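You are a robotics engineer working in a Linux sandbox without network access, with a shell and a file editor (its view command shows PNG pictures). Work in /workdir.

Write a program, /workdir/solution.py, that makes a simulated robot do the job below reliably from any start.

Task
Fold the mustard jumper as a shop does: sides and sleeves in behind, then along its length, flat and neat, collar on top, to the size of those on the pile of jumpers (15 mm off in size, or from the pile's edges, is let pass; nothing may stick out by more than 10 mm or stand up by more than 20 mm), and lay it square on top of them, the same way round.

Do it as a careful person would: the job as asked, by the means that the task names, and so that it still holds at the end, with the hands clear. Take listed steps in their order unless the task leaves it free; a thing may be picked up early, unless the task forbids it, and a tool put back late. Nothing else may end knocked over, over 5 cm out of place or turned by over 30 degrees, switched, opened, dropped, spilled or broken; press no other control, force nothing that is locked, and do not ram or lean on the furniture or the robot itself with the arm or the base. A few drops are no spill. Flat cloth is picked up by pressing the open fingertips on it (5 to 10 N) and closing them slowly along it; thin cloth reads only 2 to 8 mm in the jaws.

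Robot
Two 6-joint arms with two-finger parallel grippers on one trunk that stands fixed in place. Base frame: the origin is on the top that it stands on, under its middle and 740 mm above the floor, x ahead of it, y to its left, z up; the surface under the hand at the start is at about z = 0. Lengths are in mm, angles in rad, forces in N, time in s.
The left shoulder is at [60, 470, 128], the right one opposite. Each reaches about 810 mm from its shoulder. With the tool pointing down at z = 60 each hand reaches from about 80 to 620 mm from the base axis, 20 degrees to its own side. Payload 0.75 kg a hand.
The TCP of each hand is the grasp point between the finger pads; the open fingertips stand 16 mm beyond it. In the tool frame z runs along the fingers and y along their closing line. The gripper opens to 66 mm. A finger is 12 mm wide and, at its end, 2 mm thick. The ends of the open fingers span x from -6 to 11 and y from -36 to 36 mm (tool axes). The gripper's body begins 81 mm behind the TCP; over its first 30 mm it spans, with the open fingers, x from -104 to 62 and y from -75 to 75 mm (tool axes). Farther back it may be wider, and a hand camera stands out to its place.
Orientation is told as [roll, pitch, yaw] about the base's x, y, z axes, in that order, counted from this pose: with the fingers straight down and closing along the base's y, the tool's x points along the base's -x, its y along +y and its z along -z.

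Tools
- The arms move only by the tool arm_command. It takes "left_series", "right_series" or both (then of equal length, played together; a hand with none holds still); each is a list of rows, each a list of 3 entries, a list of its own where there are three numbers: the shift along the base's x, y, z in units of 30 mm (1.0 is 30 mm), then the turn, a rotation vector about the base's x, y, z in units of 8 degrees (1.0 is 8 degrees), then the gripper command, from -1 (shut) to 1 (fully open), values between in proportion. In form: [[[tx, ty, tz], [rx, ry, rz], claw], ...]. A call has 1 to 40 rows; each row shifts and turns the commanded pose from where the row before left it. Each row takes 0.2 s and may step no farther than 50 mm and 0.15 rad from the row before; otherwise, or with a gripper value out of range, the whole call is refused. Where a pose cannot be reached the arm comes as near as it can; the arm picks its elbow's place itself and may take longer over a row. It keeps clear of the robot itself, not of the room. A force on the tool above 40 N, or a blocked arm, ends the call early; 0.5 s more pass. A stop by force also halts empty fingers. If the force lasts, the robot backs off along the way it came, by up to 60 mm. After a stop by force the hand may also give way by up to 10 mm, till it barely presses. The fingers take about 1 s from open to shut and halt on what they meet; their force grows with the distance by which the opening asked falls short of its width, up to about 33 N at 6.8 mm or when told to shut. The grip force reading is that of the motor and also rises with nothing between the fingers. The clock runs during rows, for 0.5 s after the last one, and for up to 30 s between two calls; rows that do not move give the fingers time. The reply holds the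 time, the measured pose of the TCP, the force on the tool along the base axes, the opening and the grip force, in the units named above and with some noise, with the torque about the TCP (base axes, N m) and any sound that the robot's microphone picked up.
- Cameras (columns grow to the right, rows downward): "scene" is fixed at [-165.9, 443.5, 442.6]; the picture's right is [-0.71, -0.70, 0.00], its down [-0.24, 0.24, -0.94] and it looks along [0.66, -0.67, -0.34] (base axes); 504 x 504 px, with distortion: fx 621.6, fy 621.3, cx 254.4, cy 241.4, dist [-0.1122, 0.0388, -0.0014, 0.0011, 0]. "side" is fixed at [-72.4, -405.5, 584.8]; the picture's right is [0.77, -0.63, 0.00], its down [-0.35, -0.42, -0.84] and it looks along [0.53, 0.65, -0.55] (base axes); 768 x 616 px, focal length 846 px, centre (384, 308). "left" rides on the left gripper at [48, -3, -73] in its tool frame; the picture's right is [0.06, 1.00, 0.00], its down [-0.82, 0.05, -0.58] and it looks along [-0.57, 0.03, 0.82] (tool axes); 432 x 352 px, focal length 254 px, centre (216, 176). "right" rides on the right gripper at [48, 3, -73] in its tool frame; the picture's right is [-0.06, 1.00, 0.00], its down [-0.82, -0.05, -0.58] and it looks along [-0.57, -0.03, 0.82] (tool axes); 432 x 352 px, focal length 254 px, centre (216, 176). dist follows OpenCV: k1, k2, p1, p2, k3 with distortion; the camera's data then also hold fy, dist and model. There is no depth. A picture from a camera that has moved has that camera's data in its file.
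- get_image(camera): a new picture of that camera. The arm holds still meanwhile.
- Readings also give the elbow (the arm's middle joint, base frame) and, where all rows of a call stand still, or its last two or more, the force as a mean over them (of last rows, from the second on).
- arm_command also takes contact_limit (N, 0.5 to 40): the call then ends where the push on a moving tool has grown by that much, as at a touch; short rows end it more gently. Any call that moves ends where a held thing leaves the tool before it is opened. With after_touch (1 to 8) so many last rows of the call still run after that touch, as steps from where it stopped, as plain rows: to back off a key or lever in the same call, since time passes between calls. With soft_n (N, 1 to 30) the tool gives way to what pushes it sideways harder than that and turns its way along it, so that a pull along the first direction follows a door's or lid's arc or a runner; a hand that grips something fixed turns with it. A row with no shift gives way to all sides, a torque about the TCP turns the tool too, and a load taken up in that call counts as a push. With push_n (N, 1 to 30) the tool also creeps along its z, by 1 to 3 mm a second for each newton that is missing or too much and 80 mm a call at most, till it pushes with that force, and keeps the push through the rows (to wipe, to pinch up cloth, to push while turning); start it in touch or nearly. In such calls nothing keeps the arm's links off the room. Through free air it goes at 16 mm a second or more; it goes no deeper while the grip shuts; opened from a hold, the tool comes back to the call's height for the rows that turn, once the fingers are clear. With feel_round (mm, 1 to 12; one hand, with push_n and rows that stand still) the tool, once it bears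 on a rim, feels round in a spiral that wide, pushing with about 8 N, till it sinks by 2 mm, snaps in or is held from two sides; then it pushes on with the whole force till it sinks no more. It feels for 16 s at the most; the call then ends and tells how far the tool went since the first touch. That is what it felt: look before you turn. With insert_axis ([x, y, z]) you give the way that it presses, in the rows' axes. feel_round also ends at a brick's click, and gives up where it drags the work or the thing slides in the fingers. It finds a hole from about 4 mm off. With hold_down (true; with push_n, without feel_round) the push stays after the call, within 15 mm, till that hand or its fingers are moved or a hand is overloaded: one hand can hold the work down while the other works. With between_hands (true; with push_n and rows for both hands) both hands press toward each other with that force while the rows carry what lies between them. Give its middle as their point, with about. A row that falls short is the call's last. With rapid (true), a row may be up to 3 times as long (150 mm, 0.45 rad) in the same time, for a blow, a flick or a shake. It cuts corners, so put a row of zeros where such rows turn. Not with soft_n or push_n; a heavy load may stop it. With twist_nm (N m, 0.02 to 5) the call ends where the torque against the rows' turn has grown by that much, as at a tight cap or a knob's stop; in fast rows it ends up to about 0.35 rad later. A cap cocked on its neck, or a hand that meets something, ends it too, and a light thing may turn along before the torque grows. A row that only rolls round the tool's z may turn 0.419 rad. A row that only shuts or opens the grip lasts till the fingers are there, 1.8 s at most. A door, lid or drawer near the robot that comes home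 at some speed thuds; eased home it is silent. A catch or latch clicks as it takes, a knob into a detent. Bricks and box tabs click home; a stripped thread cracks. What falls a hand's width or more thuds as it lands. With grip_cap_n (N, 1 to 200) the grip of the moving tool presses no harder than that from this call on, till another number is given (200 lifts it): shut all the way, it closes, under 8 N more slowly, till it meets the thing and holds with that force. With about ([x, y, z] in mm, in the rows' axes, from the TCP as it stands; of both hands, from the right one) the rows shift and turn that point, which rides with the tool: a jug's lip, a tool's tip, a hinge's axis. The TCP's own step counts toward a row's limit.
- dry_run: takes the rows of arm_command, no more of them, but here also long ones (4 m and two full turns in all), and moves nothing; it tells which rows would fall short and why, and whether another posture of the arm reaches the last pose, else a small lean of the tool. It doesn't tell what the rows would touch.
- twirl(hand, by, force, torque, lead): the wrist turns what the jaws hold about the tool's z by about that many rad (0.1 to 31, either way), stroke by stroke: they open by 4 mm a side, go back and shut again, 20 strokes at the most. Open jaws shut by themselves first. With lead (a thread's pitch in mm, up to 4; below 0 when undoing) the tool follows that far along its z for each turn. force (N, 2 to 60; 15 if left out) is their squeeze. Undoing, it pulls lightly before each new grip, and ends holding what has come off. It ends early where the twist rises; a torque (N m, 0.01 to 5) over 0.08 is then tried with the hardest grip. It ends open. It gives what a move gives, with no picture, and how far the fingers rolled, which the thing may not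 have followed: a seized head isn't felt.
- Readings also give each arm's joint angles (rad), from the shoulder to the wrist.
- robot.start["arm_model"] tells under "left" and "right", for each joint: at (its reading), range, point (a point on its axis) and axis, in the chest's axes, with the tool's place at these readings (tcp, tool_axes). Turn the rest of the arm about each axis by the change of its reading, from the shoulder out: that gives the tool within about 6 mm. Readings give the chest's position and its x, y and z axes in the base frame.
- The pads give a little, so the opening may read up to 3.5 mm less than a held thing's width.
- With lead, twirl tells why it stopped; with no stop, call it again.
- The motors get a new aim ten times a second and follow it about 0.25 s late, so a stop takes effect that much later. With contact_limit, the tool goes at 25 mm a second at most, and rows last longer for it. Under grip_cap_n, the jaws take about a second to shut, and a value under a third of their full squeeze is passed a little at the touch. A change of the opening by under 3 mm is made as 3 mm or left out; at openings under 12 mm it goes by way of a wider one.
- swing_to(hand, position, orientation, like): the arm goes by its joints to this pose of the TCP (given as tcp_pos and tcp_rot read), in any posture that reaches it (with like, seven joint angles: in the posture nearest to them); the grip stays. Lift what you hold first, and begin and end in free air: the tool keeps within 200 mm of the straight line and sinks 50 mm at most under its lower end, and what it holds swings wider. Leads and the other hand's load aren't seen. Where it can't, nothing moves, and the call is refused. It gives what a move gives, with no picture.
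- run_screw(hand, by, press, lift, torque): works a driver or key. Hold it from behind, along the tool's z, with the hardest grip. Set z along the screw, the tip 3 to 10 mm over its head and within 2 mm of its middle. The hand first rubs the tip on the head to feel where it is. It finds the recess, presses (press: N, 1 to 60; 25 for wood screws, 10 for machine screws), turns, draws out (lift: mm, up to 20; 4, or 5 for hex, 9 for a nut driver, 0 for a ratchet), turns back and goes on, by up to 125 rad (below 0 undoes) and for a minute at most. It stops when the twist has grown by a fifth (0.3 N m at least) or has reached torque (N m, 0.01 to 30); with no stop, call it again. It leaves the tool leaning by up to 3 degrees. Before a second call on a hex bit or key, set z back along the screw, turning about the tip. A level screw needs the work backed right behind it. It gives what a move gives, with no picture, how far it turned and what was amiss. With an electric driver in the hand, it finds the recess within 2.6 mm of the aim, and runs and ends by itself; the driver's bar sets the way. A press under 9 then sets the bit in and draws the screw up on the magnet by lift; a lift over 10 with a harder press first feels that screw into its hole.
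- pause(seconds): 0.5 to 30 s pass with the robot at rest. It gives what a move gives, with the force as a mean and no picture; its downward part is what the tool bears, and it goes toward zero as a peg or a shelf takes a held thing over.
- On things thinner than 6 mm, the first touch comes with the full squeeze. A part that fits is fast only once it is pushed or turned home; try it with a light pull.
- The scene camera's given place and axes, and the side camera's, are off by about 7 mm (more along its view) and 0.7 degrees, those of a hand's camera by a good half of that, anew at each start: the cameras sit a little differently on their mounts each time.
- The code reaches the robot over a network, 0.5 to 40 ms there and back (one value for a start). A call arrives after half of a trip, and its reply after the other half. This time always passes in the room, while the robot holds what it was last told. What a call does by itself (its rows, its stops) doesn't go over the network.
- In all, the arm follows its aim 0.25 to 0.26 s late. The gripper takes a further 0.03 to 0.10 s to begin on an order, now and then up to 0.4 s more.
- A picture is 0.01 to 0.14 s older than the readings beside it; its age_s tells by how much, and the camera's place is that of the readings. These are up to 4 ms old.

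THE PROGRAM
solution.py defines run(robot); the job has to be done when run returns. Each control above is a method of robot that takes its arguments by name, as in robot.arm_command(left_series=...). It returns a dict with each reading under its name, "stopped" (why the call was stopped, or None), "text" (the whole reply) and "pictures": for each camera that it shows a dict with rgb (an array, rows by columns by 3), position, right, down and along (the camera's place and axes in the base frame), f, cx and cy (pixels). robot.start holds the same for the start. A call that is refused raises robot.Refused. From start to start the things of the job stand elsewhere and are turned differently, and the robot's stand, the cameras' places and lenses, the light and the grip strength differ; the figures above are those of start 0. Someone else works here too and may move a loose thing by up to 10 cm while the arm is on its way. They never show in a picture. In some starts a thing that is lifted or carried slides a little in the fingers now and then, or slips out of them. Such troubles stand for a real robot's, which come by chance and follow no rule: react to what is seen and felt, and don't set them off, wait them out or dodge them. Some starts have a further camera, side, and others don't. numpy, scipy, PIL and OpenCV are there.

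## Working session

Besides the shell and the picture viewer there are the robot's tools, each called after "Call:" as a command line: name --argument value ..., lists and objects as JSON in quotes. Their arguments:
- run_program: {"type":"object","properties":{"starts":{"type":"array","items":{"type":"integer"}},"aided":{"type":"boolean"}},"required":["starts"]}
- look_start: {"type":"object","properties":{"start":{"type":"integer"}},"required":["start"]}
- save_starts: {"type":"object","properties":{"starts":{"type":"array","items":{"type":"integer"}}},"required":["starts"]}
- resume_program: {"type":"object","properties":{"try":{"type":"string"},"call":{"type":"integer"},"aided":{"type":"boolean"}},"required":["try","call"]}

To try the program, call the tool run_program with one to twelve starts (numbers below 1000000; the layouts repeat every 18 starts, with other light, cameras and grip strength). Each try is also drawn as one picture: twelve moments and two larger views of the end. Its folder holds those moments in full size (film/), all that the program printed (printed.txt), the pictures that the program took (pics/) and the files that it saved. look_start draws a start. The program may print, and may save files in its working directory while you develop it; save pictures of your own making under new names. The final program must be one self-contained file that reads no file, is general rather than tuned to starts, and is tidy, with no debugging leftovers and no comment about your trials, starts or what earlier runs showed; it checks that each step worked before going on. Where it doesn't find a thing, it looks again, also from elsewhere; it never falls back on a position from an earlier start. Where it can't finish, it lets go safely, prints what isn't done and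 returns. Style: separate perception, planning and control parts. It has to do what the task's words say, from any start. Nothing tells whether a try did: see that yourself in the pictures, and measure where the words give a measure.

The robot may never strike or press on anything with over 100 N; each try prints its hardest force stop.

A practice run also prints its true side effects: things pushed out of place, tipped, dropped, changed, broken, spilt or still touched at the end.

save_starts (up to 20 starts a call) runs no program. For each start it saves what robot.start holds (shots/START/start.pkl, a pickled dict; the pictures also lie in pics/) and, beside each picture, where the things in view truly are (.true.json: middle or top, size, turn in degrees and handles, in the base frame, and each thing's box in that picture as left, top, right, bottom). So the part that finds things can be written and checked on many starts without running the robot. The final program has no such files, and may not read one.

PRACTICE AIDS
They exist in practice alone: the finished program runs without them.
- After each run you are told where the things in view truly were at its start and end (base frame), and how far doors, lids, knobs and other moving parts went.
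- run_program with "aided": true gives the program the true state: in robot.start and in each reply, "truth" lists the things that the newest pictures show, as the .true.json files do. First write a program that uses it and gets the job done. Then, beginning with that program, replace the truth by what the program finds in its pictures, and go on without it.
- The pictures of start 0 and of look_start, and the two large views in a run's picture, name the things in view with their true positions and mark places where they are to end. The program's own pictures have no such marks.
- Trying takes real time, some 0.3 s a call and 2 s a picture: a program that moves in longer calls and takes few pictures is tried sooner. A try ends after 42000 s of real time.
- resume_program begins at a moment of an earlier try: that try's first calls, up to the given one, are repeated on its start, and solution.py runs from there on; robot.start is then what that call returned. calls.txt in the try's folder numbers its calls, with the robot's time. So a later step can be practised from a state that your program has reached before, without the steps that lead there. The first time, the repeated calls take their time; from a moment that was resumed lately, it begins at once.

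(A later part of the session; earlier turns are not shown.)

```bash
cd /workdir/dev; ls; wc -l src/*.py; cat build.sh; cat src/a_base.py; cat src/c_planning.py
```

```text
__pycache__
armfit.py
bite.py
build.sh
caltest.py
camerr.py
core.py
corners.py
exp.py
fold.py
kin.py
lay2.py
layers.py
layouts.pk
lean.py
lib0.py
look.py
mock.py
moves.py
outline.py
piletest.py
score.py
sheet.py
src
summ.py
tips.py
util.py
wrap.py
  290 src/a_base.py
  282 src/b_perception.py
  251 src/c_planning.py
  236 src/d_control.py
  312 src/e_job.py
 1371 total
#!/bin/bash
cat /workdir/dev/src/[a-e]_*.py > /workdir/dev/fold.py
"""Fold the mustard jumper as a shop does and lay it square on the pile.

The jumper lies face down. Its sleeves and sides are folded in, then the hem goes over the
collar. The packet is turned round, hung from its fold by both hands and draped on the pile,
which brings the collar on top. Only one arm reaches the pile's place, so the pile is slid
nearer for that and pushed back afterwards.

Lengths are in mm, forces in N, and angles in degrees except for joints and rotation vectors.
"""
from dataclasses import dataclass, replace

import cv2
import numpy as np
from scipy.ndimage import map_coordinates
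from scipy.optimize import least_squares
from scipy.spatial.transform import Rotation

HANDS = ("left", "right")
SIDE = {"left": 1, "right": -1}
HAND_ON = {1: "left", -1: "right"}


class Setback(Exception):
    """A move went wrong in a way that a new look and another try may mend."""


class Unfinished(Exception):
    """The job cannot be taken any further."""


# ---------------------------------------------------------------------------------------------
# Geometry
# ---------------------------------------------------------------------------------------------

def direction(heading):
    return np.array([np.cos(np.radians(heading)), np.sin(np.radians(heading))])


def bearing(vector):
    return np.degrees(np.arctan2(vector[1], vector[0]))


def wrapped(angle, period=360):
    return (angle + period / 2) % period - period / 2


def unit(vector):
    return np.asarray(vector, float) / np.linalg.norm(vector)


def rotation(vector):
    angle = np.linalg.norm(vector)
    if angle < 1e-12:
        return np.eye(3)
    x, y, z = np.asarray(vector) / angle
    cross = np.array([[0, -z, y], [z, 0, -x], [-y, x, 0]])
    return np.eye(3) + np.sin(angle) * cross + (1 - np.cos(angle)) * cross @ cross


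def turn_between(start, end):
    return Rotation.from_matrix(end @ start.T).as_rotvec()


def densified(corners, step):
    edges = zip(corners, np.roll(corners, -1, axis=0))
    return np.vstack([np.linspace(a, b, int(np.linalg.norm(b - a) / step) + 1, endpoint=False)
                      for a, b in edges])


@dataclass(frozen=True)
class Frame:
    """A place on the table; u runs along its heading and v to the left of that."""
    x: float
    y: float
    heading: float

    @property
    def origin(self):
        return np.array([self.x, self.y])

    @property
    def axes(self):
        return np.array([direction(self.heading), direction(self.heading + 90)])

    def world(self, uv):
        return self.origin + np.asarray(uv) @ self.axes

    def local(self, xy):
        return (np.asarray(xy) - self.origin) @ self.axes.T

    def moved(self, u=0.0, v=0.0, turn=0.0):
        return Frame(*self.world([u, v]), self.heading + turn)

    def toward(self, goal, share):
        return Frame(*(self.origin + share * (goal.origin - self.origin)),
                     self.heading + share * (goal.heading - self.heading))

    def is_near(self, other, distance, angle):
        return (np.linalg.norm(other.origin - self.origin) <= distance
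                and abs(other.heading - self.heading) <= angle)

    def pose(self, uv, z, turn=0.0, pitch=0.0, roll=0.0):
        return pose(self.world(uv), z, self.heading + turn, pitch, roll)


@dataclass(frozen=True)
class Box:
    """A rectangle round the origin of a frame, at the height of its outline."""
    frame: Frame
    length: float
    width: float
    height: float

    def distance(self, xy):
        beyond = np.abs(self.frame.local(xy)) - [self.length / 2, self.width / 2]
        return beyond.max(axis=-1)


class Shape:
    """A closed outline, with the signed distance to it (negative inside)."""
    MARGIN = 160

    def __init__(self, points):
        self.points = np.asarray(points, float)
        self.corner = np.floor(self.points.min(axis=0)) - self.MARGIN
        size = (self.points.max(axis=0) + self.MARGIN - self.corner).astype(int)
        inside = np.zeros(size, np.uint8)
        polygon = np.round((self.points - self.corner)[:, ::-1] * 16).astype(np.int32)
        cv2.fillPoly(inside, [polygon], 1, shift=4)
        self.centroid = self.corner + np.argwhere(inside).mean(axis=0)
        field = (cv2.distanceTransform(1 - inside, cv2.DIST_L2, cv2.DIST_MASK_PRECISE)
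                 - cv2.distanceTransform(inside, cv2.DIST_L2, cv2.DIST_MASK_PRECISE))
        self.field = cv2.GaussianBlur(field, (0, 0), 1.0).astype(float)

    def distance(self, xy):
        cells = np.moveaxis(np.asarray(xy) - self.corner, -1, 0)
        return map_coordinates(self.field, cells, order=1, mode="nearest")

    def across(self, frame, u):
        """The lowest and highest v of the outline at this u."""
        return self._span(frame.local(self.points), u)

    def along(self, frame, v):
        """The lowest and highest u of the outline at this v."""
        return self._span(frame.local(self.points)[:, ::-1], v)

    @staticmethod
    def _span(points, at):
        cut = points[np.abs(points[:, 0] - at) < 4, 1]
        if len(cut) == 0:
            raise Setback("the jumper's outline is not as expected")
        return np.array([cut.min(), cut.max()])


# ---------------------------------------------------------------------------------------------
# Arm model
# ---------------------------------------------------------------------------------------------

FINGERS_DOWN = np.diag([-1.0, 1.0, -1.0])
FINGERTIPS = np.array([2.5, 0.0, 16.0])     # from the TCP, in tool axes
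CAMERA_TO_TIPS = np.array([-45.5, 0.0, 89.0])
WRIST_TO_TIPS = 216
UPPER_ARM, FOREARM = 306, 300
EASY_REACH = 575                            # shoulder to wrist
FULL_OPENING = 66
MOVING_JOINTS = [0, 1, 3, 4, 5, 6]
SAGGING_JOINTS = [1, 2, 4]
# Likely size of an arm's errors: joint offsets, sag under load, the camera's shift and turn.
ERROR_SIZES = np.array([0.04] * 6 + [0.004] * 3 + [4.0] * 3 + [0.01] * 3)


def pose(xy, z, heading, pitch=0.0, roll=0.0):
    """A wish for the fingertips. The hand's camera looks toward the heading; pitch points
    the fingers that way and roll to the left of it."""
    return np.array([xy[0], xy[1], z, heading, pitch, roll], float)


def raised(wish, z):
    return np.r_[wish[:2], z, wish[3:]]


def tool_axes(heading, pitch, roll):
    return Rotation.from_euler("ZXY", [heading, roll, -pitch], degrees=True).as_matrix() \
        @ FINGERS_DOWN


class Arm:
    """Kinematics of one arm, with the errors that lie between its readings and the truth."""

    def __init__(self, start, hand):
        model, chest = start["arm_model"][hand], np.array(start["chest position"])
        self.hand = hand
        self.rest = np.array(model["at"])[MOVING_JOINTS]
        self.limits = np.array(model["range"])[MOVING_JOINTS]
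        self.pivots = np.array(model["point"])[MOVING_JOINTS] + chest
        self.hinges = np.array([unit(model["axis"][j]) for j in MOVING_JOINTS])
        self.rest_tcp = np.array(model["tcp"]) + chest
        self.rest_axes = Rotation.from_matrix(np.array(model["tool_axes"]).T).as_matrix()
        self.shoulder = self.pivots[1]
        self.errors = np.zeros(len(ERROR_SIZES))
        self.read(start)

    def read(self, reply):
        self.joints = np.array(reply[self.hand + "_joint angles"])[MOVING_JOINTS]
        self.read_tcp = np.array(reply[self.hand + "_tcp_pos"])
        turn = Rotation.from_euler("xyz", reply[self.hand + "_tcp_rot"])
        self.read_axes = turn.as_matrix() @ FINGERS_DOWN
        self.gap = reply[self.hand + "_finger_gap"]
        self.support = reply[self.hand + "_force"][2]
        self.correct(self.errors)

    def correct(self, errors):
        self.errors = errors
        tcp, self.axes = self.truly(self.read_tcp, self.read_axes, self.joints, errors)
        self.tips = tcp + self.axes @ FINGERTIPS

    def chain(self, joints):
        """TCP, tool axes, and each joint's pivot and hinge."""
        turn, shift, pivots, hinges = np.eye(3), np.zeros(3), [], []
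        for hinge, pivot, angle in zip(self.hinges, self.pivots, joints - self.rest):
            pivots.append(turn @ pivot + shift)
            hinges.append(turn @ hinge)
            step = rotation(hinge * angle)
            shift = turn @ (pivot - step @ pivot) + shift
            turn = turn @ step
        return turn @ self.rest_tcp + shift, turn @ self.rest_axes, np.array(pivots), \
            np.array(hinges)

    def offsets(self, joints, errors):
        """True joint angles less the read ones."""
        tcp, axes, pivots, hinges = self.chain(joints)
        masses = np.array([(pivots[1] + pivots[2]) / 2, (pivots[2] + pivots[4]) / 2,
                           tcp + axes @ [10, 0, -110]])
        weights = np.array([8.0, 8.0, 9.0])
        offsets = errors[:6].copy()
        for first, joint in enumerate(SAGGING_JOINTS):
            lever = weights[first:] @ (masses[first:] - pivots[joint]) / 1000
            offsets[joint] += errors[6 + first] * (hinges[joint] @ [-lever[1], lever[0], 0])
        return offsets

    def truly(self, position, axes, joints, errors):
        """Where something on the hand truly is, given where it is read to be."""
        read_tcp, read_axes = self.chain(joints)[:2]
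        true_tcp, true_axes = self.chain(joints + self.offsets(joints, errors))[:2]
        turn = true_axes @ read_axes.T
        return true_tcp + turn @ (position - read_tcp), turn @ axes

    def command_for(self, tips, axes, joints):
        """The TCP, axes and joints to ask for so that the fingertips truly get there."""
        tcp = tips - axes @ FINGERTIPS
        joints = joints + self.offsets(joints, self.errors)
        for _ in range(60):
            now, now_axes, pivots, hinges = self.chain(joints)
            miss = np.r_[tcp - now, 200 * turn_between(now_axes, axes)]
            if np.linalg.norm(miss) < 0.2:
                break
            jacobian = np.vstack([np.cross(hinges, now - pivots).T, 200 * hinges.T])
            step = np.linalg.solve(jacobian.T @ jacobian + 100 * np.eye(6), jacobian.T @ miss)
            joints = np.clip(joints + step * min(1, 0.3 / np.abs(step).max()), *self.limits.T)
        joints = joints - self.offsets(joints, self.errors)
        return *self.chain(joints)[:2], joints

    def stretch(self, wish):
        """Distance from the shoulder to the wrist."""
        wrist = wish[:3] - WRIST_TO_TIPS * tool_axes(*wish[3:])[:, 2]
        return np.linalg.norm(wrist - self.shoulder)

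    def leaned(self, wish):
        """The tool axes nearest to the wish that are in reach and clear the table."""
        pitch, roll = np.meshgrid(wish[4] + np.arange(-45, 56), wish[5] + np.arange(-75, 76))
        a, b = np.radians(pitch), np.radians(roll)
        fingers = np.stack([np.sin(a), np.cos(a) * np.sin(b), -np.cos(a) * np.cos(b)], -1)
        fingers = fingers @ rotation([0, 0, np.radians(wish[3])]).T
        wrist = wish[:3] - WRIST_TO_TIPS * fingers - self.shoulder
        stretch = np.linalg.norm(wrist, axis=-1)
        radius = np.linalg.norm(wrist[..., :2], axis=-1)
        elbow = (stretch ** 2 + FOREARM ** 2 - UPPER_ARM ** 2) / (2 * FOREARM * stretch)
        slope = np.arctan2(wrist[..., 2], radius) - np.arccos(np.clip(elbow, -1, 1))
        outward = (wrist[..., :2] * fingers[..., :2]).sum(-1) / radius
        bend = np.arccos(np.clip(np.cos(slope) * outward + np.sin(slope) * fingers[..., 2], -1, 1))
        body = (max(wish[2], 0) - 75 * np.abs(np.sin(b))
                + (97 * np.cos(a) + np.minimum(104 * np.sin(a), -62 * np.sin(a))) * np.cos(b))
        breaches = ((stretch - EASY_REACH) / 4, (bend - 2.05) / 0.02, (170 - radius) / 10,
                    (14 - body) / 3)
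        cost = ((pitch - wish[4]) / 35) ** 2 + ((roll - wish[5]) / 15) ** 2 \
            + sum(np.maximum(0, breach) ** 2 for breach in breaches)
        best = np.unravel_index(cost.argmin(), cost.shape)
        return tool_axes(wish[3], pitch[best], roll[best])


# ---------------------------------------------------------------------------------------------
# Planning
# ---------------------------------------------------------------------------------------------

WORK_X = 140                    # where the neck lies best for both hands
PARKING = (295, -150)           # where the packet waits for the pile
LOADING = (335, 165)            # where both hands reach over the pile
SPLAY = 30                      # two hands that work side by side lean apart by this
SLEEVE_CREASE = -11             # its heading in the jumper's frame
FOLDED_SLEEVE_REACH = 220
STRIP_SPREAD = 5                # the strip widens by this when it is folded along its length
WAIST = 336
# The cloth that a crease and its pinch use up.
SLEEVE_SLACK, SHOULDER_SLACK, WAIST_SLACK, LENGTH_SLACK = 24, 36, 20, 26
FOLD_GRIP = (32, 13)            # the packet is pinched this far from its sides and its fold
FOLD_OVERHANG = 24              # once it is laid down, its fold lies this far beyond the pinch
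PILE_RIM = 8                    # the pile's corners stand out beyond its outline
CALIBRATION_POSES = ((-90, 150, 260, 0, -15, -15), (-60, 130, 250, 50, -20, -20),
                     (-130, 120, 170, 10, 20, -20), (-70, 230, 230, -60, 0, 0),
                     (70, 150, 200, -120, -10, 15), (20, 260, 150, -90, 15, 0))
LIFT = ((3, 40), (18, 90), (45, 140), (70, 180), (80, 215))
DRAPE = ((-162, 130, 0), (-112, 128, 6), (-62, 104, 14), (-32, 78, 20), (-12, 51, 26), (0, 25, 30))


@dataclass
class Carry:
    """Each hand pinches at the first pose of its way and lets go at the last."""
    ways: dict
    opening: float
    withdraw: tuple = (0, 0, 18)
    release: float = 22


def mirrored(wish, side):
    return np.asarray(wish, float) * [1, side, 1, side, 1, side]


def calibration_poses(centre):
    return [{hand: mirrored(wish, SIDE[hand]) + [centre[0], centre[1] / 2, 0, 0, 0, 0]
             for hand in HANDS} for wish in CALIBRATION_POSES]


def survey_pose(arm, frame, half_width, stagger):
    """Above the hand's own edge of the jumper, or as near to that as the arm reaches. The hands
    are staggered, so that each sees past its fingers to one end."""
    side = SIDE[arm.hand]
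    ahead = stagger * side * (1 if frame.y > 0 else -1)
    wish = frame.pose((ahead, side * half_width), 330, -side * 90, -2)
    while arm.stretch(wish) > EASY_REACH - 5 and wish[2] > 200:
        wish += [0, 8 * np.sign(arm.shoulder[1] - wish[1]), -6, 0, 0, 0]
    return wish


def uncrossed(wishes):
    """The same poses, with each hand drawn out to its own side of the other."""
    if len(wishes) < 2:
        return wishes
    gap = wishes["left"][1] - wishes["right"][1]
    outward = max(0, 110 - gap / 2) if gap < 90 else 0
    return {hand: wish + [0, SIDE[hand] * outward, 0, 0, 0, 0] for hand, wish in wishes.items()}


def aside_pose(hand, middle_y):
    return pose((290, middle_y + SIDE[hand] * 360), 260, -SIDE[hand] * 90)


def overhead_poses(arm, frame, z, offsets, half_size=135):
    """Poses with the camera at these offsets over the frame and all round it in view."""
    def poses(heading):
        for offset in offsets:
            pitch = -np.degrees(np.arctan2(half_size + offset, z - 90))
            camera = np.r_[frame.origin + offset * direction(heading), z]
            tips = camera + tool_axes(heading, pitch, 0) @ CAMERA_TO_TIPS
            yield pose(tips, tips[2], heading, pitch)

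    def awkwardness(heading):
        twist = abs(heading - bearing(frame.origin - arm.shoulder[:2]))
        lean = max(np.linalg.norm(turn_between(arm.leaned(wish), tool_axes(*wish[3:])))
                   for wish in poses(heading))
        return np.degrees(lean) + 0.01 * abs(heading) + max(0, twist - 140)

    return list(poses(min((frame.heading + turn for turn in (-180, -90, 0, 90)), key=awkwardness)))


def arch(start, end, height, power, count):
    """A way over a crease, flatter than a half circle so that the cloth stays slack. The hand
    rolls only on the way down."""
    angles = np.linspace(0, np.pi, count + 1)
    radii = (np.abs(np.cos(angles)) ** power + np.sin(angles) ** power) ** (-1 / power)
    way = np.linspace(start, end, count + 1)
    way[:, :2] = (start[:2] + end[:2]) / 2 - np.outer(radii * np.cos(angles), (end - start)[:2] / 2)
    way[:, 2] += height * radii * np.sin(angles)
    way[:, 5] = np.interp(angles / np.pi, [0.4, 0.9], [start[5], end[5]])
    return way


def sleeve_fold(shape, frame, side):
    """The cuff goes across the back, over a crease through the armpit."""
    points = frame.local(shape.points) * [1, side]
    root = ARMPIT + [-48, 18]
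    lengths = np.linalg.norm(points - root, axis=1) * (points[:, 1] > FOLDED_SLEEVE_REACH - 20)
    cuff = points[lengths > lengths.max() - 8].mean(axis=0)
    pick = cuff - 7 * unit(cuff - root)
    normal = direction(SLEEVE_CREASE + 90)
    span = 2 * (pick - ARMPIT) @ normal - SLEEVE_SLACK
    place = pick - span * normal
    way = arch(frame.pose(pick * [1, side], 4, -side * 40),
               frame.pose(place * [1, side], 14, side * (40 + 2 * SLEEVE_CREASE), 0, side * 35),
               0.24 * span, 1.7, 14)
    beyond_cuff = direction(frame.heading + side * (2 * SLEEVE_CREASE - 50))
    return Carry({HAND_ON[side]: way}, 30, (*20 * beyond_cuff, 12))


def side_fold(shape, frame, side, width, last):
    """The far hand takes the shoulder, the near one the waist. The first crease lies half the
    width from the middle, and the last one the whole width from the first."""
    points = frame.local(shape.points) * [1, side]
    shoulder = points[np.argmax(points @ direction(135)), 0] + 14
    ways = {}
    for hand, u, slack, z, turn, roll in ((HAND_ON[-side], shoulder, SHOULDER_SLACK, 24, 38, 30),
                                          (HAND_ON[side], WAIST, WAIST_SLACK, 16, 0, 8)):
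        far_edge, edge = np.sort(side * shape.across(frame, u))
        crease = width + far_edge if last else width / 2 + np.clip((far_edge + edge) / 4, -6, 6)
        v = edge - 8
        span = max(2 * (v - crease) - slack, 50)
        ways[hand] = arch(frame.pose((u, side * v), 4, side * turn),
                          frame.pose((u, side * (v - span)), z, -side * turn, 0, side * roll),
                          0.4 * span, 1.6, 10)
    return Carry(ways, 26, (*-8 * side * frame.axes[1], 18))


def length_fold(shape, frame, length):
    """Both corners of the hem go up to the collar."""
    top = frame.local(shape.points)[:, 0].min()
    edges = shape.across(frame, 340)
    ways = {}
    for hand, side in SIDE.items():
        v = side * ((side * edges).max() - 16)
        hem = shape.along(frame, v)[1] - 9
        span = 2 * (hem - top - length) - LENGTH_SLACK
        ways[hand] = arch(frame.pose((hem, v), 4, -side * 90, SPLAY),
                          frame.pose((hem - span, v), 30, -side * 90, SPLAY, side * 15),
                          0.38 * span, 1.5, 16)
    return Carry(ways, 32, (*-14 * frame.axes[0], 10))


def gliding(start, goal, grips, z):
    """Ways for hands that stay at their (u, v) while the frame goes from start to goal."""
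    count = int(max(np.linalg.norm(goal.origin - start.origin) / 15,
                    abs(goal.heading - start.heading) / 5)) + 2
    frames = [start.toward(goal, share) for share in np.linspace(0, 1, count)]
    return {hand: np.array([frame.pose(uv, z, turn, pitch) for frame in frames])
            for hand, (uv, turn, pitch) in grips.items()}


def side_by_side(u, v, half_gap):
    return {hand: ((u, v + side * half_gap), -side * 90, SPLAY) for hand, side in SIDE.items()}


def pull(shape, frame, goal):
    """Two pressing hands draw the jumper toward the goal by its leading edge."""
    along, across = frame.local(goal.origin)
    if abs(along) > max(0.8 * abs(across), 20):
        u = 65 if along < 0 else 310
        grips = side_by_side(u, shape.across(frame, u).mean(), 65)
        goal = frame.moved(along, np.clip(across, -0.7 * abs(along), 0.7 * abs(along)),
                           goal.heading - frame.heading)
    else:
        side = 1 if across > 0 else -1
        v = side * (min((side * shape.across(frame, u)).max() for u in (90, 280)) - 40)
        far = 1 if frame.toward(goal, 0.5).world((280, v))[1] > 0 else -1
        grips = {HAND_ON[far]: ((280, v), -far * 90, 20), HAND_ON[-far]: ((90, v), far * 90, 20)}
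    return gliding(frame, goal, grips, 8), goal


def turning_stroke(packet, goal):
    """Two pressing hands take the packet toward the goal, by a quarter turn at the most."""
    strokes = np.ceil(max(abs(goal.heading - packet.heading), 1) / 90)
    end = packet.toward(goal, 1 / strokes)
    end = replace(end, x=max(end.x, goal.x))
    turn = end.heading - packet.heading
    return gliding(replace(packet, heading=-turn / 2), replace(end, heading=turn / 2),
                   side_by_side(0, 0, 58), 22), end


def push_offset(length, crab, turn):
    """How far beside the middle of its face a pile must be pushed to go this way."""
    return abs(92 * np.sin(np.radians(crab)) + 7000 * np.radians(turn) / length)


def loading_place(home):
    """The pile's frame for loading, turned so that one push takes it home again."""
    chord = home.origin - LOADING

    def trouble(heading):
        crab = bearing(chord) - 90 - (heading + home.heading) / 2
        return push_offset(np.linalg.norm(chord), crab, home.heading - heading) \
            + 0.5 * abs(heading + 12)

    return Frame(*LOADING, min(range(-25, 6), key=trouble))


def pile_push(start, goal, half_size):
    """The left hand's way along one face of the pile, and where that takes the pile."""
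    chord = goal.origin - start.origin
    length, turn = np.linalg.norm(chord), goal.heading - start.heading
    course = wrapped(bearing(chord) - start.heading - turn / 2)
    face = 90 * round(course / 90)
    crab = course - face
    share = min(1, 24 / max(push_offset(length, crab, turn), 1e-6))
    length *= np.cos(np.radians(crab * (1 - share)))
    crab, turn = crab * share, turn * share
    count = int(length / 15) + 1
    frames = [start]
    for _ in range(count):
        step = direction(face + crab + turn / count / 2) * length / count
        frames.append(frames[-1].moved(*step, turn / count))
    behind = -direction(face) * half_size
    lean = (face, 32) if face in (0, -90) else (face - 180 * np.sign(face), -32)
    way = [frame.pose(behind, 6, *lean) for frame in frames]
    clear = [frame.pose(behind - 28 * direction(face), 6, *lean) for frame in (start, frames[-1])]
    return np.array([clear[0], *way, clear[1]]), frames[-1]


def transfer(shape, packet, pile, pile_top):
    """The packet hangs from its fold and is trailed over the pile, collar first."""
    frame = packet.frame
    edges = shape.across(frame, -packet.length / 2 + 25)
    middle, half_gap = edges.mean(), max(np.ptp(edges) / 2 - FOLD_GRIP[0], 54)
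    release = pile.length / 2 - FOLD_OVERHANG
    hanging = pile_top + packet.length + 25
    ways = {}
    for hand, side in SIDE.items():
        v = middle + side * half_gap
        fold = shape.along(frame, v)[0] + FOLD_GRIP[1]
        way = [frame.pose((fold + u, v), z, -side * 90, SPLAY)
               for u, z in ((0, 10), *LIFT, (80, hanging))]
        course = [(-135, hanging, 0), (-135, pile_top + 140, 0)]
        course += [(release + u, pile_top + z, trail) for u, z, trail in DRAPE]
        way += [pile.frame.pose((u, side * (half_gap - 2)), z, -side * 90, SPLAY, -side * trail)
                for u, z, trail in course]
        ways[hand] = np.array(way)
    return Carry(ways, 46, (*26 * pile.frame.axes[0], 18), 32)


def pats(frame, z):
    """Places for both hands to press the packet flat: at its fold, then in its middle."""
    return [{hand: frame.pose((u, side * 55), z, -side * 90, SPLAY) for hand, side in SIDE.items()}
            for u in (45, -10)]
```

```bash
cd /workdir/dev; cat src/d_control.py; cat src/e_job.py
```

```text
# ---------------------------------------------------------------------------------------------
# Control
# ---------------------------------------------------------------------------------------------

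ROW_SHIFT, ROW_TURN, ROWS_PER_CALL = 49, 0.147, 40
SHIFT_UNIT, TURN_UNIT = 30, np.radians(8)
CLEAR_HEIGHT = 130
HOVER = 75
EMPTY_GAP = 0.9
JOINT_FRICTION = 8              # shows as a force though the hand touches nothing


class Hands:
    """Moves the true fingertips of both arms."""

    def __init__(self, robot):
        self.robot = robot
        self.arms = {hand: Arm(robot.start, hand) for hand in HANDS}
        self.opening = dict.fromkeys(HANDS, FULL_OPENING)
        self.aim, self.command, self.trim = {}, {}, {}
        for hand in HANDS:
            self.take_stock(hand)

    def take_stock(self, hand):
        """Aim and command start afresh from where the hand is."""
        arm = self.arms[hand]
        heading, roll, pitch = Rotation.from_matrix(arm.axes @ FINGERS_DOWN).as_euler("ZXY", True)
        known = self.aim[hand][3] if hand in self.aim else 0
        self.aim[hand] = pose(arm.tips, arm.tips[2], known + wrapped(heading - known), -pitch, roll)
        self.command[hand] = (arm.read_tcp, arm.read_axes)
        self.trim[hand] = np.zeros(6)

    def look(self, hand):
        return View(self.robot.get_image(camera=hand)["pictures"][hand], self.arms[hand])

    def move(self, ways, step=45, opening=None, hold=0):
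        """The hands pass their waypoints together."""
        ways = {hand: np.vstack([self.aim[hand], way]) for hand, way in ways.items()}
        legs = np.diff(np.array(list(ways.values())), axis=1)
        counts = np.maximum(np.linalg.norm(legs[..., :3], axis=-1) / step,
                            np.linalg.norm(legs[..., 3:], axis=-1) / 8).max(axis=0)
        counts = np.maximum(np.ceil(counts - 1e-6), 1).astype(int)
        stations = np.concatenate([leg + np.arange(1, n + 1) / n for leg, n in enumerate(counts)])
        stations = np.r_[stations, [stations[-1]] * hold]
        commands = {}
        for hand, way in ways.items():
            wishes = np.array([np.interp(stations, range(len(way)), part) for part in way.T]).T
            commands[hand] = self._commands(hand, wishes)
            self.aim[hand] = way[-1]
            if opening is not None:
                self.opening[hand] = opening
        self._play(commands)

    def _commands(self, hand, wishes):
        arm, trim = self.arms[hand], self.trim[hand]
        joints, commands = arm.joints, []
        for wish in wishes:
            tcp, axes, joints = arm.command_for(wish[:3], arm.leaned(wish), joints)
            commands.append((tcp + trim[:3], rotation(trim[3:]) @ axes))
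        return commands

    def _play(self, commands):
        rows = []
        for targets in zip(*commands.values()):
            steps = {hand: (tcp - self.command[hand][0], turn_between(self.command[hand][1], axes))
                     for hand, (tcp, axes) in zip(commands, targets)}
            parts = int(max(max(np.linalg.norm(shift) / ROW_SHIFT, np.linalg.norm(turn) / ROW_TURN)
                            for shift, turn in steps.values())) + 1
            row = {}
            for hand, (shift, turn) in steps.items():
                if np.linalg.norm(shift) < 0.3 and np.linalg.norm(turn) < 0.002:
                    shift, turn = np.zeros(3), np.zeros(3)
                tcp, axes = self.command[hand]
                self.command[hand] = (tcp + shift, rotation(turn) @ axes)
                row[hand] = [(shift / parts / SHIFT_UNIT).tolist(),
                             (turn / parts / TURN_UNIT).tolist(),
                             2 * self.opening[hand] / FULL_OPENING - 1]
            rows += [row] * parts
        for first in range(0, len(rows), ROWS_PER_CALL):
            self._send({hand + "_series": [row[hand] for row in rows[first:first + ROWS_PER_CALL]]
                        for hand in commands})
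        if any(np.linalg.norm(self.command[h][0] - self.arms[h].read_tcp) > 45 for h in commands):
            self._give_up("a hand fell short of its aim")

    def _send(self, series):
        try:
            reply = self.robot.arm_command(**series)
        except self.robot.Refused as refusal:
            self._give_up(f"a move was refused: {refusal}")
        for arm in self.arms.values():
            arm.read(reply)
        if reply["stopped"]:
            self._give_up(f"a move was stopped: {reply['stopped']}")

    def _give_up(self, reason):
        for hand in HANDS:
            self.take_stock(hand)
        raise Setback(reason)

    def travel(self, goals, hold=0):
        """Up into free air, clear of each other, and to the goals with open fingers."""
        def free(wishes):
            return {hand: raised(wish, max(wish[2], CLEAR_HEIGHT)) for hand, wish in wishes.items()}

        here = {hand: self.aim[hand] for hand in goals}
        stops = [here]
        for stop in (free(here), uncrossed(free(here)), uncrossed(free(goals)), free(goals), goals):
            if any(np.any(stop[hand] != stops[-1][hand]) for hand in goals):
                stops.append(stop)
        self.move({hand: [stop[hand] for stop in stops[1:] or stops] for hand in goals},
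                  opening=FULL_OPENING, hold=hold)

    def grip(self, hands, opening):
        self.move({hand: self.aim[hand] for hand in hands}, opening=opening)

    def settle(self, hands):
        """Trim away the soft joints' miss over the table."""
        for _ in range(3):
            late = {}
            for hand in hands:
                arm, aim = self.arms[hand], self.aim[hand]
                axes = arm.leaned(aim)
                turn = turn_between(arm.axes, axes)
                if np.linalg.norm((aim[:3] - arm.tips)[:2]) > 1.5 or np.linalg.norm(turn) > 0.03:
                    shift = (aim[:3] - arm.tips + (arm.axes - axes) @ FINGERTIPS) * [1, 1, 0]
                    limit = np.repeat([15, 0.06], 3)
                    self.trim[hand] = np.clip(self.trim[hand] + np.r_[shift, 0.7 * turn],
                                              -limit, limit)
                    late[hand] = aim
            if not late:
                return
            self.move(late)

    def level(self, heights):
        """Bring the fingertips to these heights, whatever the joints give."""
        for _ in range(3):
            misses = {hand: z - self.arms[hand].tips[2] for hand, z in heights.items()}
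            late = {hand: raised(self.aim[hand], self.aim[hand][2] + np.clip(miss, -10, 10))
                    for hand, miss in misses.items() if abs(miss) > 2.5}
            if not late:
                return
            self.move(late)

    def press(self, goals, force, opening):
        """From above the goals, the fingertips come down till they press with this force."""
        self.move({hand: raised(goal, goal[2] + 14) for hand, goal in goals.items()}, step=22,
                  opening=opening)
        self.settle(goals)
        free = {hand: self.arms[hand].support for hand in goals}
        self.move({hand: raised(goal, goal[2] + 1) for hand, goal in goals.items()}, step=7)
        while True:
            lower = {}
            for hand, goal in goals.items():
                arm, aim = self.arms[hand], self.aim[hand]
                push = arm.support - free[hand]
                if arm.tips[2] < goal[2] + 7:
                    push = max(push, arm.tips[2] - aim[2] - 14)
                else:
                    push -= JOINT_FRICTION
                if push < force and aim[2] > goal[2] - 35:
                    step = np.interp(np.linalg.norm(arm.tips - arm.shoulder), [380, 600], [2.5, 6])
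                    lower[hand] = raised(aim, aim[2] - step)
            if not lower:
                return
            self.move(lower)

    def holding(self, hands):
        return all(self.arms[hand].gap > EMPTY_GAP for hand in hands)

    def pinch(self, plan, force):
        """Pinch the cloth at the ways' starts; a hand that misses it tries farther in."""
        empty = plan.ways
        for inward in (0, 6, 12):
            if inward:
                self.let_go(empty, plan.opening)
            self.press({hand: way[0] + np.r_[inward * unit((way[3] - way[0])[:2]), 0, 0, 0, 0]
                        for hand, way in empty.items()}, force, plan.opening)
            self.grip(empty, 0)
            self.grip(empty, 0)
            empty = {hand: way for hand, way in plan.ways.items() if not self.holding([hand])}
            if not empty:
                return
        raise Setback("the fingers missed the cloth")

    def carry(self, plan, force):
        """Pinch the cloth, take it along the ways and let go; after a mishap, put it back."""
        self.pinch(plan, force)
        for hand, way in plan.ways.items():
            self.aim[hand] = way[0]
        try:
            self.move({hand: [*way[1:-1], raised(way[-1], way[-1][2] + 8)]
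                       for hand, way in plan.ways.items()}, step=25)
            if not self.holding(plan.ways):
                raise Setback("the cloth slipped out of the fingers")
        except Setback:
            self._retrace(plan.ways)
            raise
        self.level({hand: way[-1][2] for hand, way in plan.ways.items()})
        self.let_go(plan.ways, plan.release, plan.withdraw)

    def _retrace(self, ways):
        if any(self.holding([hand]) for hand in ways):
            misses = sum(np.linalg.norm(way[:, :3] - self.arms[hand].tips, axis=1)
                         for hand, way in ways.items())
            self.move({hand: way[misses.argmin()::-1] for hand, way in ways.items()}, step=25)

    def let_go(self, hands, opening=30, withdraw=(0, 0, 18)):
        self.grip(hands, opening)
        away = np.array([[*withdraw, 0, 0, 0], [*withdraw[:2], 65, 0, 0, 0]])
        self.move({hand: self.aim[hand] + away for hand in hands}, step=17)

    def drag(self, ways, force):
        """Press on something with open fingertips and slide it along the ways."""
        self.press({hand: way[0] for hand, way in ways.items()}, force, FULL_OPENING)
        self.move({hand: [raised(wish, self.aim[hand][2]) for wish in way[1:]]
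                   for hand, way in ways.items()}, step=18)
        self.move({hand: raised(way[-1], way[-1][2] + 60) for hand, way in ways.items()}, step=20)

    def pat(self, goals, force):
        above = {hand: raised(goal, goal[2] + 45) for hand, goal in goals.items()}
        self.travel(above)
        self.press(goals, force, FULL_OPENING)
        self.move(above, step=20)

    def shove(self, hand, way):
        """Push along the way with the open fingertips just clear of the table."""
        arm = self.arms[hand]
        self.travel({hand: raised(way[0], CLEAR_HEIGHT + 40)})
        self.press({hand: way[0]}, 4, FULL_OPENING)
        level = z = arm.tips[2] + 2
        for first in range(1, len(way) - 1, 3):
            self.move({hand: [raised(wish, z) for wish in way[first:-1][:3]]}, step=16)
            z -= np.clip(0.7 * (arm.tips[2] - level), -3, 4)
        self.move({hand: [raised(way[-1], level + 10), raised(way[-1], CLEAR_HEIGHT + 40)]}, step=25)


# ---------------------------------------------------------------------------------------------
# The job
# ---------------------------------------------------------------------------------------------

TRIES = 4
PINCH_FORCE, DRAG_FORCE, PILE_FORCE = 6, 5, 14
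PACKET_HEIGHT = 12
PILE_GUESSES = ((390, 520), (390, 340), (300, 620), (470, 600))


class Job:
    def __init__(self, robot):
        self.hands = Hands(robot)
        self.frame = None           # the jumper's: at the neck, later in the packet's middle
        self.shape = None           # its outline, as long as nothing has touched it
        self.sleeves_out = [1, -1]
        self.open_sides = [1, -1]
        self.packet = None
        self.pile = self.pile_hue = self.pile_top = self.size = None
        self.home = None            # where the pile stood, once it has been moved
        self.loaded = False
        self.flaws = []

    def steps(self):
        return [("find the jumper", self.calibrate),
                ("measure the pile", self.measure_pile),
                ("fold the left sleeve", lambda: self.fold_sleeve(1)),
                ("fold the right sleeve", lambda: self.fold_sleeve(-1)),
                ("fold the first side", self.fold_side),
                ("fold the second side", self.fold_side),
                ("fold it along its length", self.fold_length),
                ("turn the packet", self.turn_packet),
                ("bring the pile nearer", self.fetch_pile),
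                ("lay the packet on the pile", self.lay_on_pile),
                ("square it on the pile", self.square_on_pile)]

    def persist(self, step):
        """Run a step; after a setback, let go, look afresh and run it again."""
        for tries_left in reversed(range(TRIES)):
            try:
                return step()
            except Setback as setback:
                self.shape = None
                self.free_hands()
                if not tries_left:
                    raise Unfinished(str(setback)) from None

    def free_hands(self):
        for _ in range(TRIES):
            low = [hand for hand in HANDS if self.hands.aim[hand][2] < CLEAR_HEIGHT
                   or self.hands.opening[hand] < FULL_OPENING]
            try:
                if low:
                    self.hands.let_go(low, FULL_OPENING)
                return
            except Setback:
                continue

    # Looking

    def survey(self, centre, half_widths, stagger, z):
        """The jumper's whole outline; if need be, look again from elsewhere."""
        for wider in (0, 50, 130):
            self.hands.travel({hand: survey_pose(arm, centre, half_widths[SIDE[hand]] + wider,
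                                                 stagger)
                               for hand, arm in self.hands.arms.items()}, hold=1)
            shape, seen = mustard_shape([self.hands.look(hand) for hand in HANDS], centre.origin, z)
            if seen > 0.9:
                return shape
            if shape:
                centre = Frame(*shape.centroid, centre.heading)
        raise Setback("the jumper is not wholly in view")

    def look_at_jumper(self):
        if self.shape:
            return
        half_widths = {side: 330 if side in self.sleeves_out else 170 if side in self.open_sides
                       else 130 for side in (1, -1)}
        shape = self.survey(self.frame.moved(180), half_widths, 70, 4 if self.open_sides else 8)
        if self.open_sides:
            self.frame, miss = align(shape, landmarks(self.open_sides), self.frame)
            if miss > 12:
                raise Setback("the jumper does not lie flat")
        else:
            strip = fit_box(lambda z: shape.points, Box(self.frame, 0, 0, 0)).frame
            self.frame = strip.moved(shape.along(strip, 0)[1] - BODY_LENGTH)
        self.shape = shape

    def look_at_packet(self):
        if not self.shape:
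            upright = replace(self.frame, heading=0)
            self.shape = self.survey(upright, {1: 130, -1: 130}, 25, PACKET_HEIGHT)
            self.packet = fit_box(lambda z: self.shape.points, Box(self.frame, 0, 0, 0))
            self.frame = self.packet.frame

    def look_down(self, frame, z, offsets, half_size=135):
        views = []
        for wish in overhead_poses(self.hands.arms["left"], frame, z, offsets, half_size):
            self.hands.travel({"left": wish}, hold=1)
            views.append(self.hands.look("left"))
        return views

    def find_pile(self):
        for place in PILE_GUESSES:
            view, = self.look_down(Frame(*place, 0), 450, [-40], 200)
            centre, hue = pile_patch(view, 60)
            if centre is not None:
                self.pile_hue = hue
                box = top_box([view], [view.of_hue(hue)], Box(Frame(*centre, 0), 0, 0, 60))
                if box:
                    return box
        raise Setback("the pile is not in view")

    def look_at_pile(self, offsets=(0,)):
        """The top of the pile, seen from right above it."""
        guess = self.pile or self.find_pile()
        for _ in range(3):
            views = self.look_down(guess.frame, guess.height + 315, offsets)
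            masks = [view.mustard if self.loaded else view.of_hue(self.pile_hue) for view in views]
            box = top_box(views, masks, guess)
            if box and box.frame.is_near(guess.frame, 35, 45) and min(box.length, box.width) > 120:
                return box, views
            if not box and self.loaded:
                break
            guess = replace(guess, frame=(box or self.find_pile()).frame)
        raise Setback("the top of the pile is not in view")

    def approach(self, ways, mask_of, shape, z):
        """Hover over the ways' starts and make sure that the thing is still there."""
        self.hands.travel({hand: raised(way[0], way[0][2] + HOVER) for hand, way in ways.items()},
                          hold=1)
        views = [self.hands.look(hand) for hand in ways]
        for view, way in zip(views, ways.values()):
            if mismatch(view, mask_of(view), shape, z, way[0][:2]) > 0.1:
                raise Setback("the work is no longer where it was seen")
        return views

    # Handling

    def stand_aside(self, hand, middle_y):
        self.hands.travel({hand: aside_pose(hand, middle_y)})

    def carry(self, planner, *details):
        """Plan from the survey, then once more from close by, and carry that out."""
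        shape, self.shape = self.shape, None
        views = self.approach(planner(shape, *details).ways, lambda view: view.mustard, shape, 8)
        self.hands.carry(planner(refined(shape, views, 5), *details), PINCH_FORCE)

    def drag(self, ways, goal):
        self.approach(ways, lambda view: view.mustard, self.shape, 8)
        self.shape = None
        self.hands.drag(ways, DRAG_FORCE)
        self.frame = goal

    def bring_to(self, goal, y_tolerance):
        for _ in range(3):
            self.look_at_jumper()
            if (abs(self.frame.x - goal.x) < 28 and abs(self.frame.y - goal.y) < y_tolerance
                    and abs(self.frame.heading - goal.heading) < 7):
                return
            self.drag(*pull(self.shape, self.frame, goal))
        self.look_at_jumper()

    # Steps

    def calibrate(self):
        """Find the flat jumper, and learn the arms' errors from its known outline."""
        for centre in (Frame(350, -40, 0), Frame(260, -40, 0), Frame(430, -100, 0)):
            self.hands.travel({hand: survey_pose(arm, centre, 310, 60)
                               for hand, arm in self.hands.arms.items()}, hold=1)
            views = [self.hands.look(hand) for hand in HANDS]
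            shape, _ = mustard_shape(views, centre.origin, FLAT_HEIGHT, carve=False)
            if shape:
                break
        else:
            raise Setback("no mustard jumper is in view")
        frame, _ = align(shape, CUT.points, Frame(*(shape.centroid - CUT.centroid), 0))
        for goals in calibration_poses(frame.world((180, 0))):
            self.hands.travel(goals, hold=1)
            views += [self.hands.look(hand) for hand in HANDS]
        errors, self.frame = calibrate(self.hands.arms, views, frame)
        for hand, arm in self.hands.arms.items():
            arm.correct(errors[hand])

    def measure_pile(self):
        self.pile = None
        self.pile, views = self.look_at_pile((-100, 25))
        if collar_turn(views[-1], self.pile) != 0:
            raise Setback("the pile's collar does not face the robot")
        self.size = np.array([self.pile.length, self.pile.width]) + PILE_RIM
        self.pile_top = self.pile.height + 13

    def fold_sleeve(self, side):
        self.look_at_jumper()
        if overhang(self.shape, self.frame, side) > FOLDED_SLEEVE_REACH:
            self.stand_aside(HAND_ON[-side], self.frame.y)
            self.carry(sleeve_fold, self.frame, side)
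            self.look_at_jumper()
        if overhang(self.shape, self.frame, side) > FOLDED_SLEEVE_REACH:
            raise Setback("the sleeve still lies out")
        self.sleeves_out.remove(side)

    def fold_side(self):
        """The side that lies nearer to the middle of the table goes first."""
        self.look_at_jumper()
        side = min(self.open_sides, key=lambda side: side * (self.frame.y - 8))
        self.bring_to(Frame(WORK_X, -side * 35, 0), 28)
        self.carry(side_fold, self.frame, side, self.size[1] - STRIP_SPREAD,
                   len(self.open_sides) == 1)
        self.open_sides.remove(side)
        try:
            self.persist(self.look_at_jumper)
            if np.ptp(self.shape.across(self.frame, 250)) > 265 - 50 * (not self.open_sides):
                raise Setback("the side did not stay folded")
        except Setback:
            self.open_sides.append(side)
            raise

    def fold_length(self):
        self.bring_to(Frame(WORK_X, 0, 0), 60)
        neck = self.frame
        self.carry(length_fold, neck, self.size[0])
        self.frame = neck.moved(85, turn=-180)
        self.persist(self.look_at_packet)
        if self.packet.length > 0.75 * BODY_LENGTH:
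            self.frame = neck
            raise Setback("the hem did not stay on the collar")

    def turn_packet(self):
        goal = Frame(*PARKING, loading_place(self.pile.frame).heading - 10)
        for _ in range(4):
            self.look_at_packet()
            if self.frame.is_near(goal, 40, 22):
                return
            self.drag(*turning_stroke(self.frame, goal))
        raise Setback("the packet does not follow the hands")

    def fetch_pile(self):
        self.stand_aside("right", 0)
        for _ in range(3):
            self.pile, _ = self.look_at_pile()
            start = self.pile.frame
            goal = loading_place(self.home or start)
            if start.is_near(goal, 25, 12):
                return
            ways = gliding(start, goal, {"left": ((0, 0), 0, 0)}, self.pile_top)
            self.approach(ways, lambda view: view.of_hue(self.pile_hue), self.pile,
                          self.pile.height)
            self.home = self.home or start
            self.hands.drag(ways, PILE_FORCE)
            self.pile = replace(self.pile, frame=goal)
        raise Setback("the pile does not follow the hand")

    def lay_on_pile(self):
        self.shape = None
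        self.fetch_pile()
        self.turn_packet()
        self.carry(transfer, self.packet, Box(self.pile.frame, *self.size, 0), self.pile_top)
        self.loaded = True

    def square_on_pile(self):
        below = self.pile.frame
        self.pile = replace(self.pile, height=self.pile_top + 15)
        for goals in pats(below, self.pile_top + 25):
            self.hands.pat(goals, PINCH_FORCE)
        for _ in range(3):
            self.stand_aside("right", 100)
            laid, _ = self.look_at_pile((-100, 25))
            if laid.frame.is_near(below, 7, 4):
                return
            ways = gliding(laid.frame, below, side_by_side(0, 0, 55), self.pile_top + 28)
            self.hands.travel({hand: raised(way[0], way[0][2] + HOVER)
                               for hand, way in ways.items()})
            self.hands.drag(ways, 3)
        self.flaws.append("the jumper may not lie square on the pile")

    def return_pile(self):
        self.stand_aside("right", 0)
        for _ in range(5):
            self.pile = replace(self.pile, frame=self.look_at_pile()[0].frame)
            if self.pile.frame.is_near(self.home, 25, 15):
                return
            way, reached = pile_push(self.pile.frame, self.home, self.size[1] / 2 + 16)
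            self.hands.shove("left", way)
            self.pile = replace(self.pile, frame=reached)
        raise Setback("the pile does not go back to its place")

    def clear_hands(self):
        self.hands.travel({hand: aside_pose(hand, 0) for hand in HANDS})

    def run(self):
        steps = self.steps()
        for index, (name, step) in enumerate(steps):
            if not self.attempt(name, step):
                self.flaws += [f"not begun: {later}" for later, _ in steps[index + 1:]]
                break
        if self.home:
            self.attempt("put the pile back", self.return_pile)
        self.attempt("clear the hands", self.clear_hands)
        print("\n".join(self.flaws) or "The jumper lies folded on the pile.")

    def attempt(self, name, step):
        try:
            self.persist(step)
        except Unfinished as reason:
            self.flaws.append(f"could not {name}: {reason}")
            return False
        return True


def run(robot):
    Job(robot).run()
```

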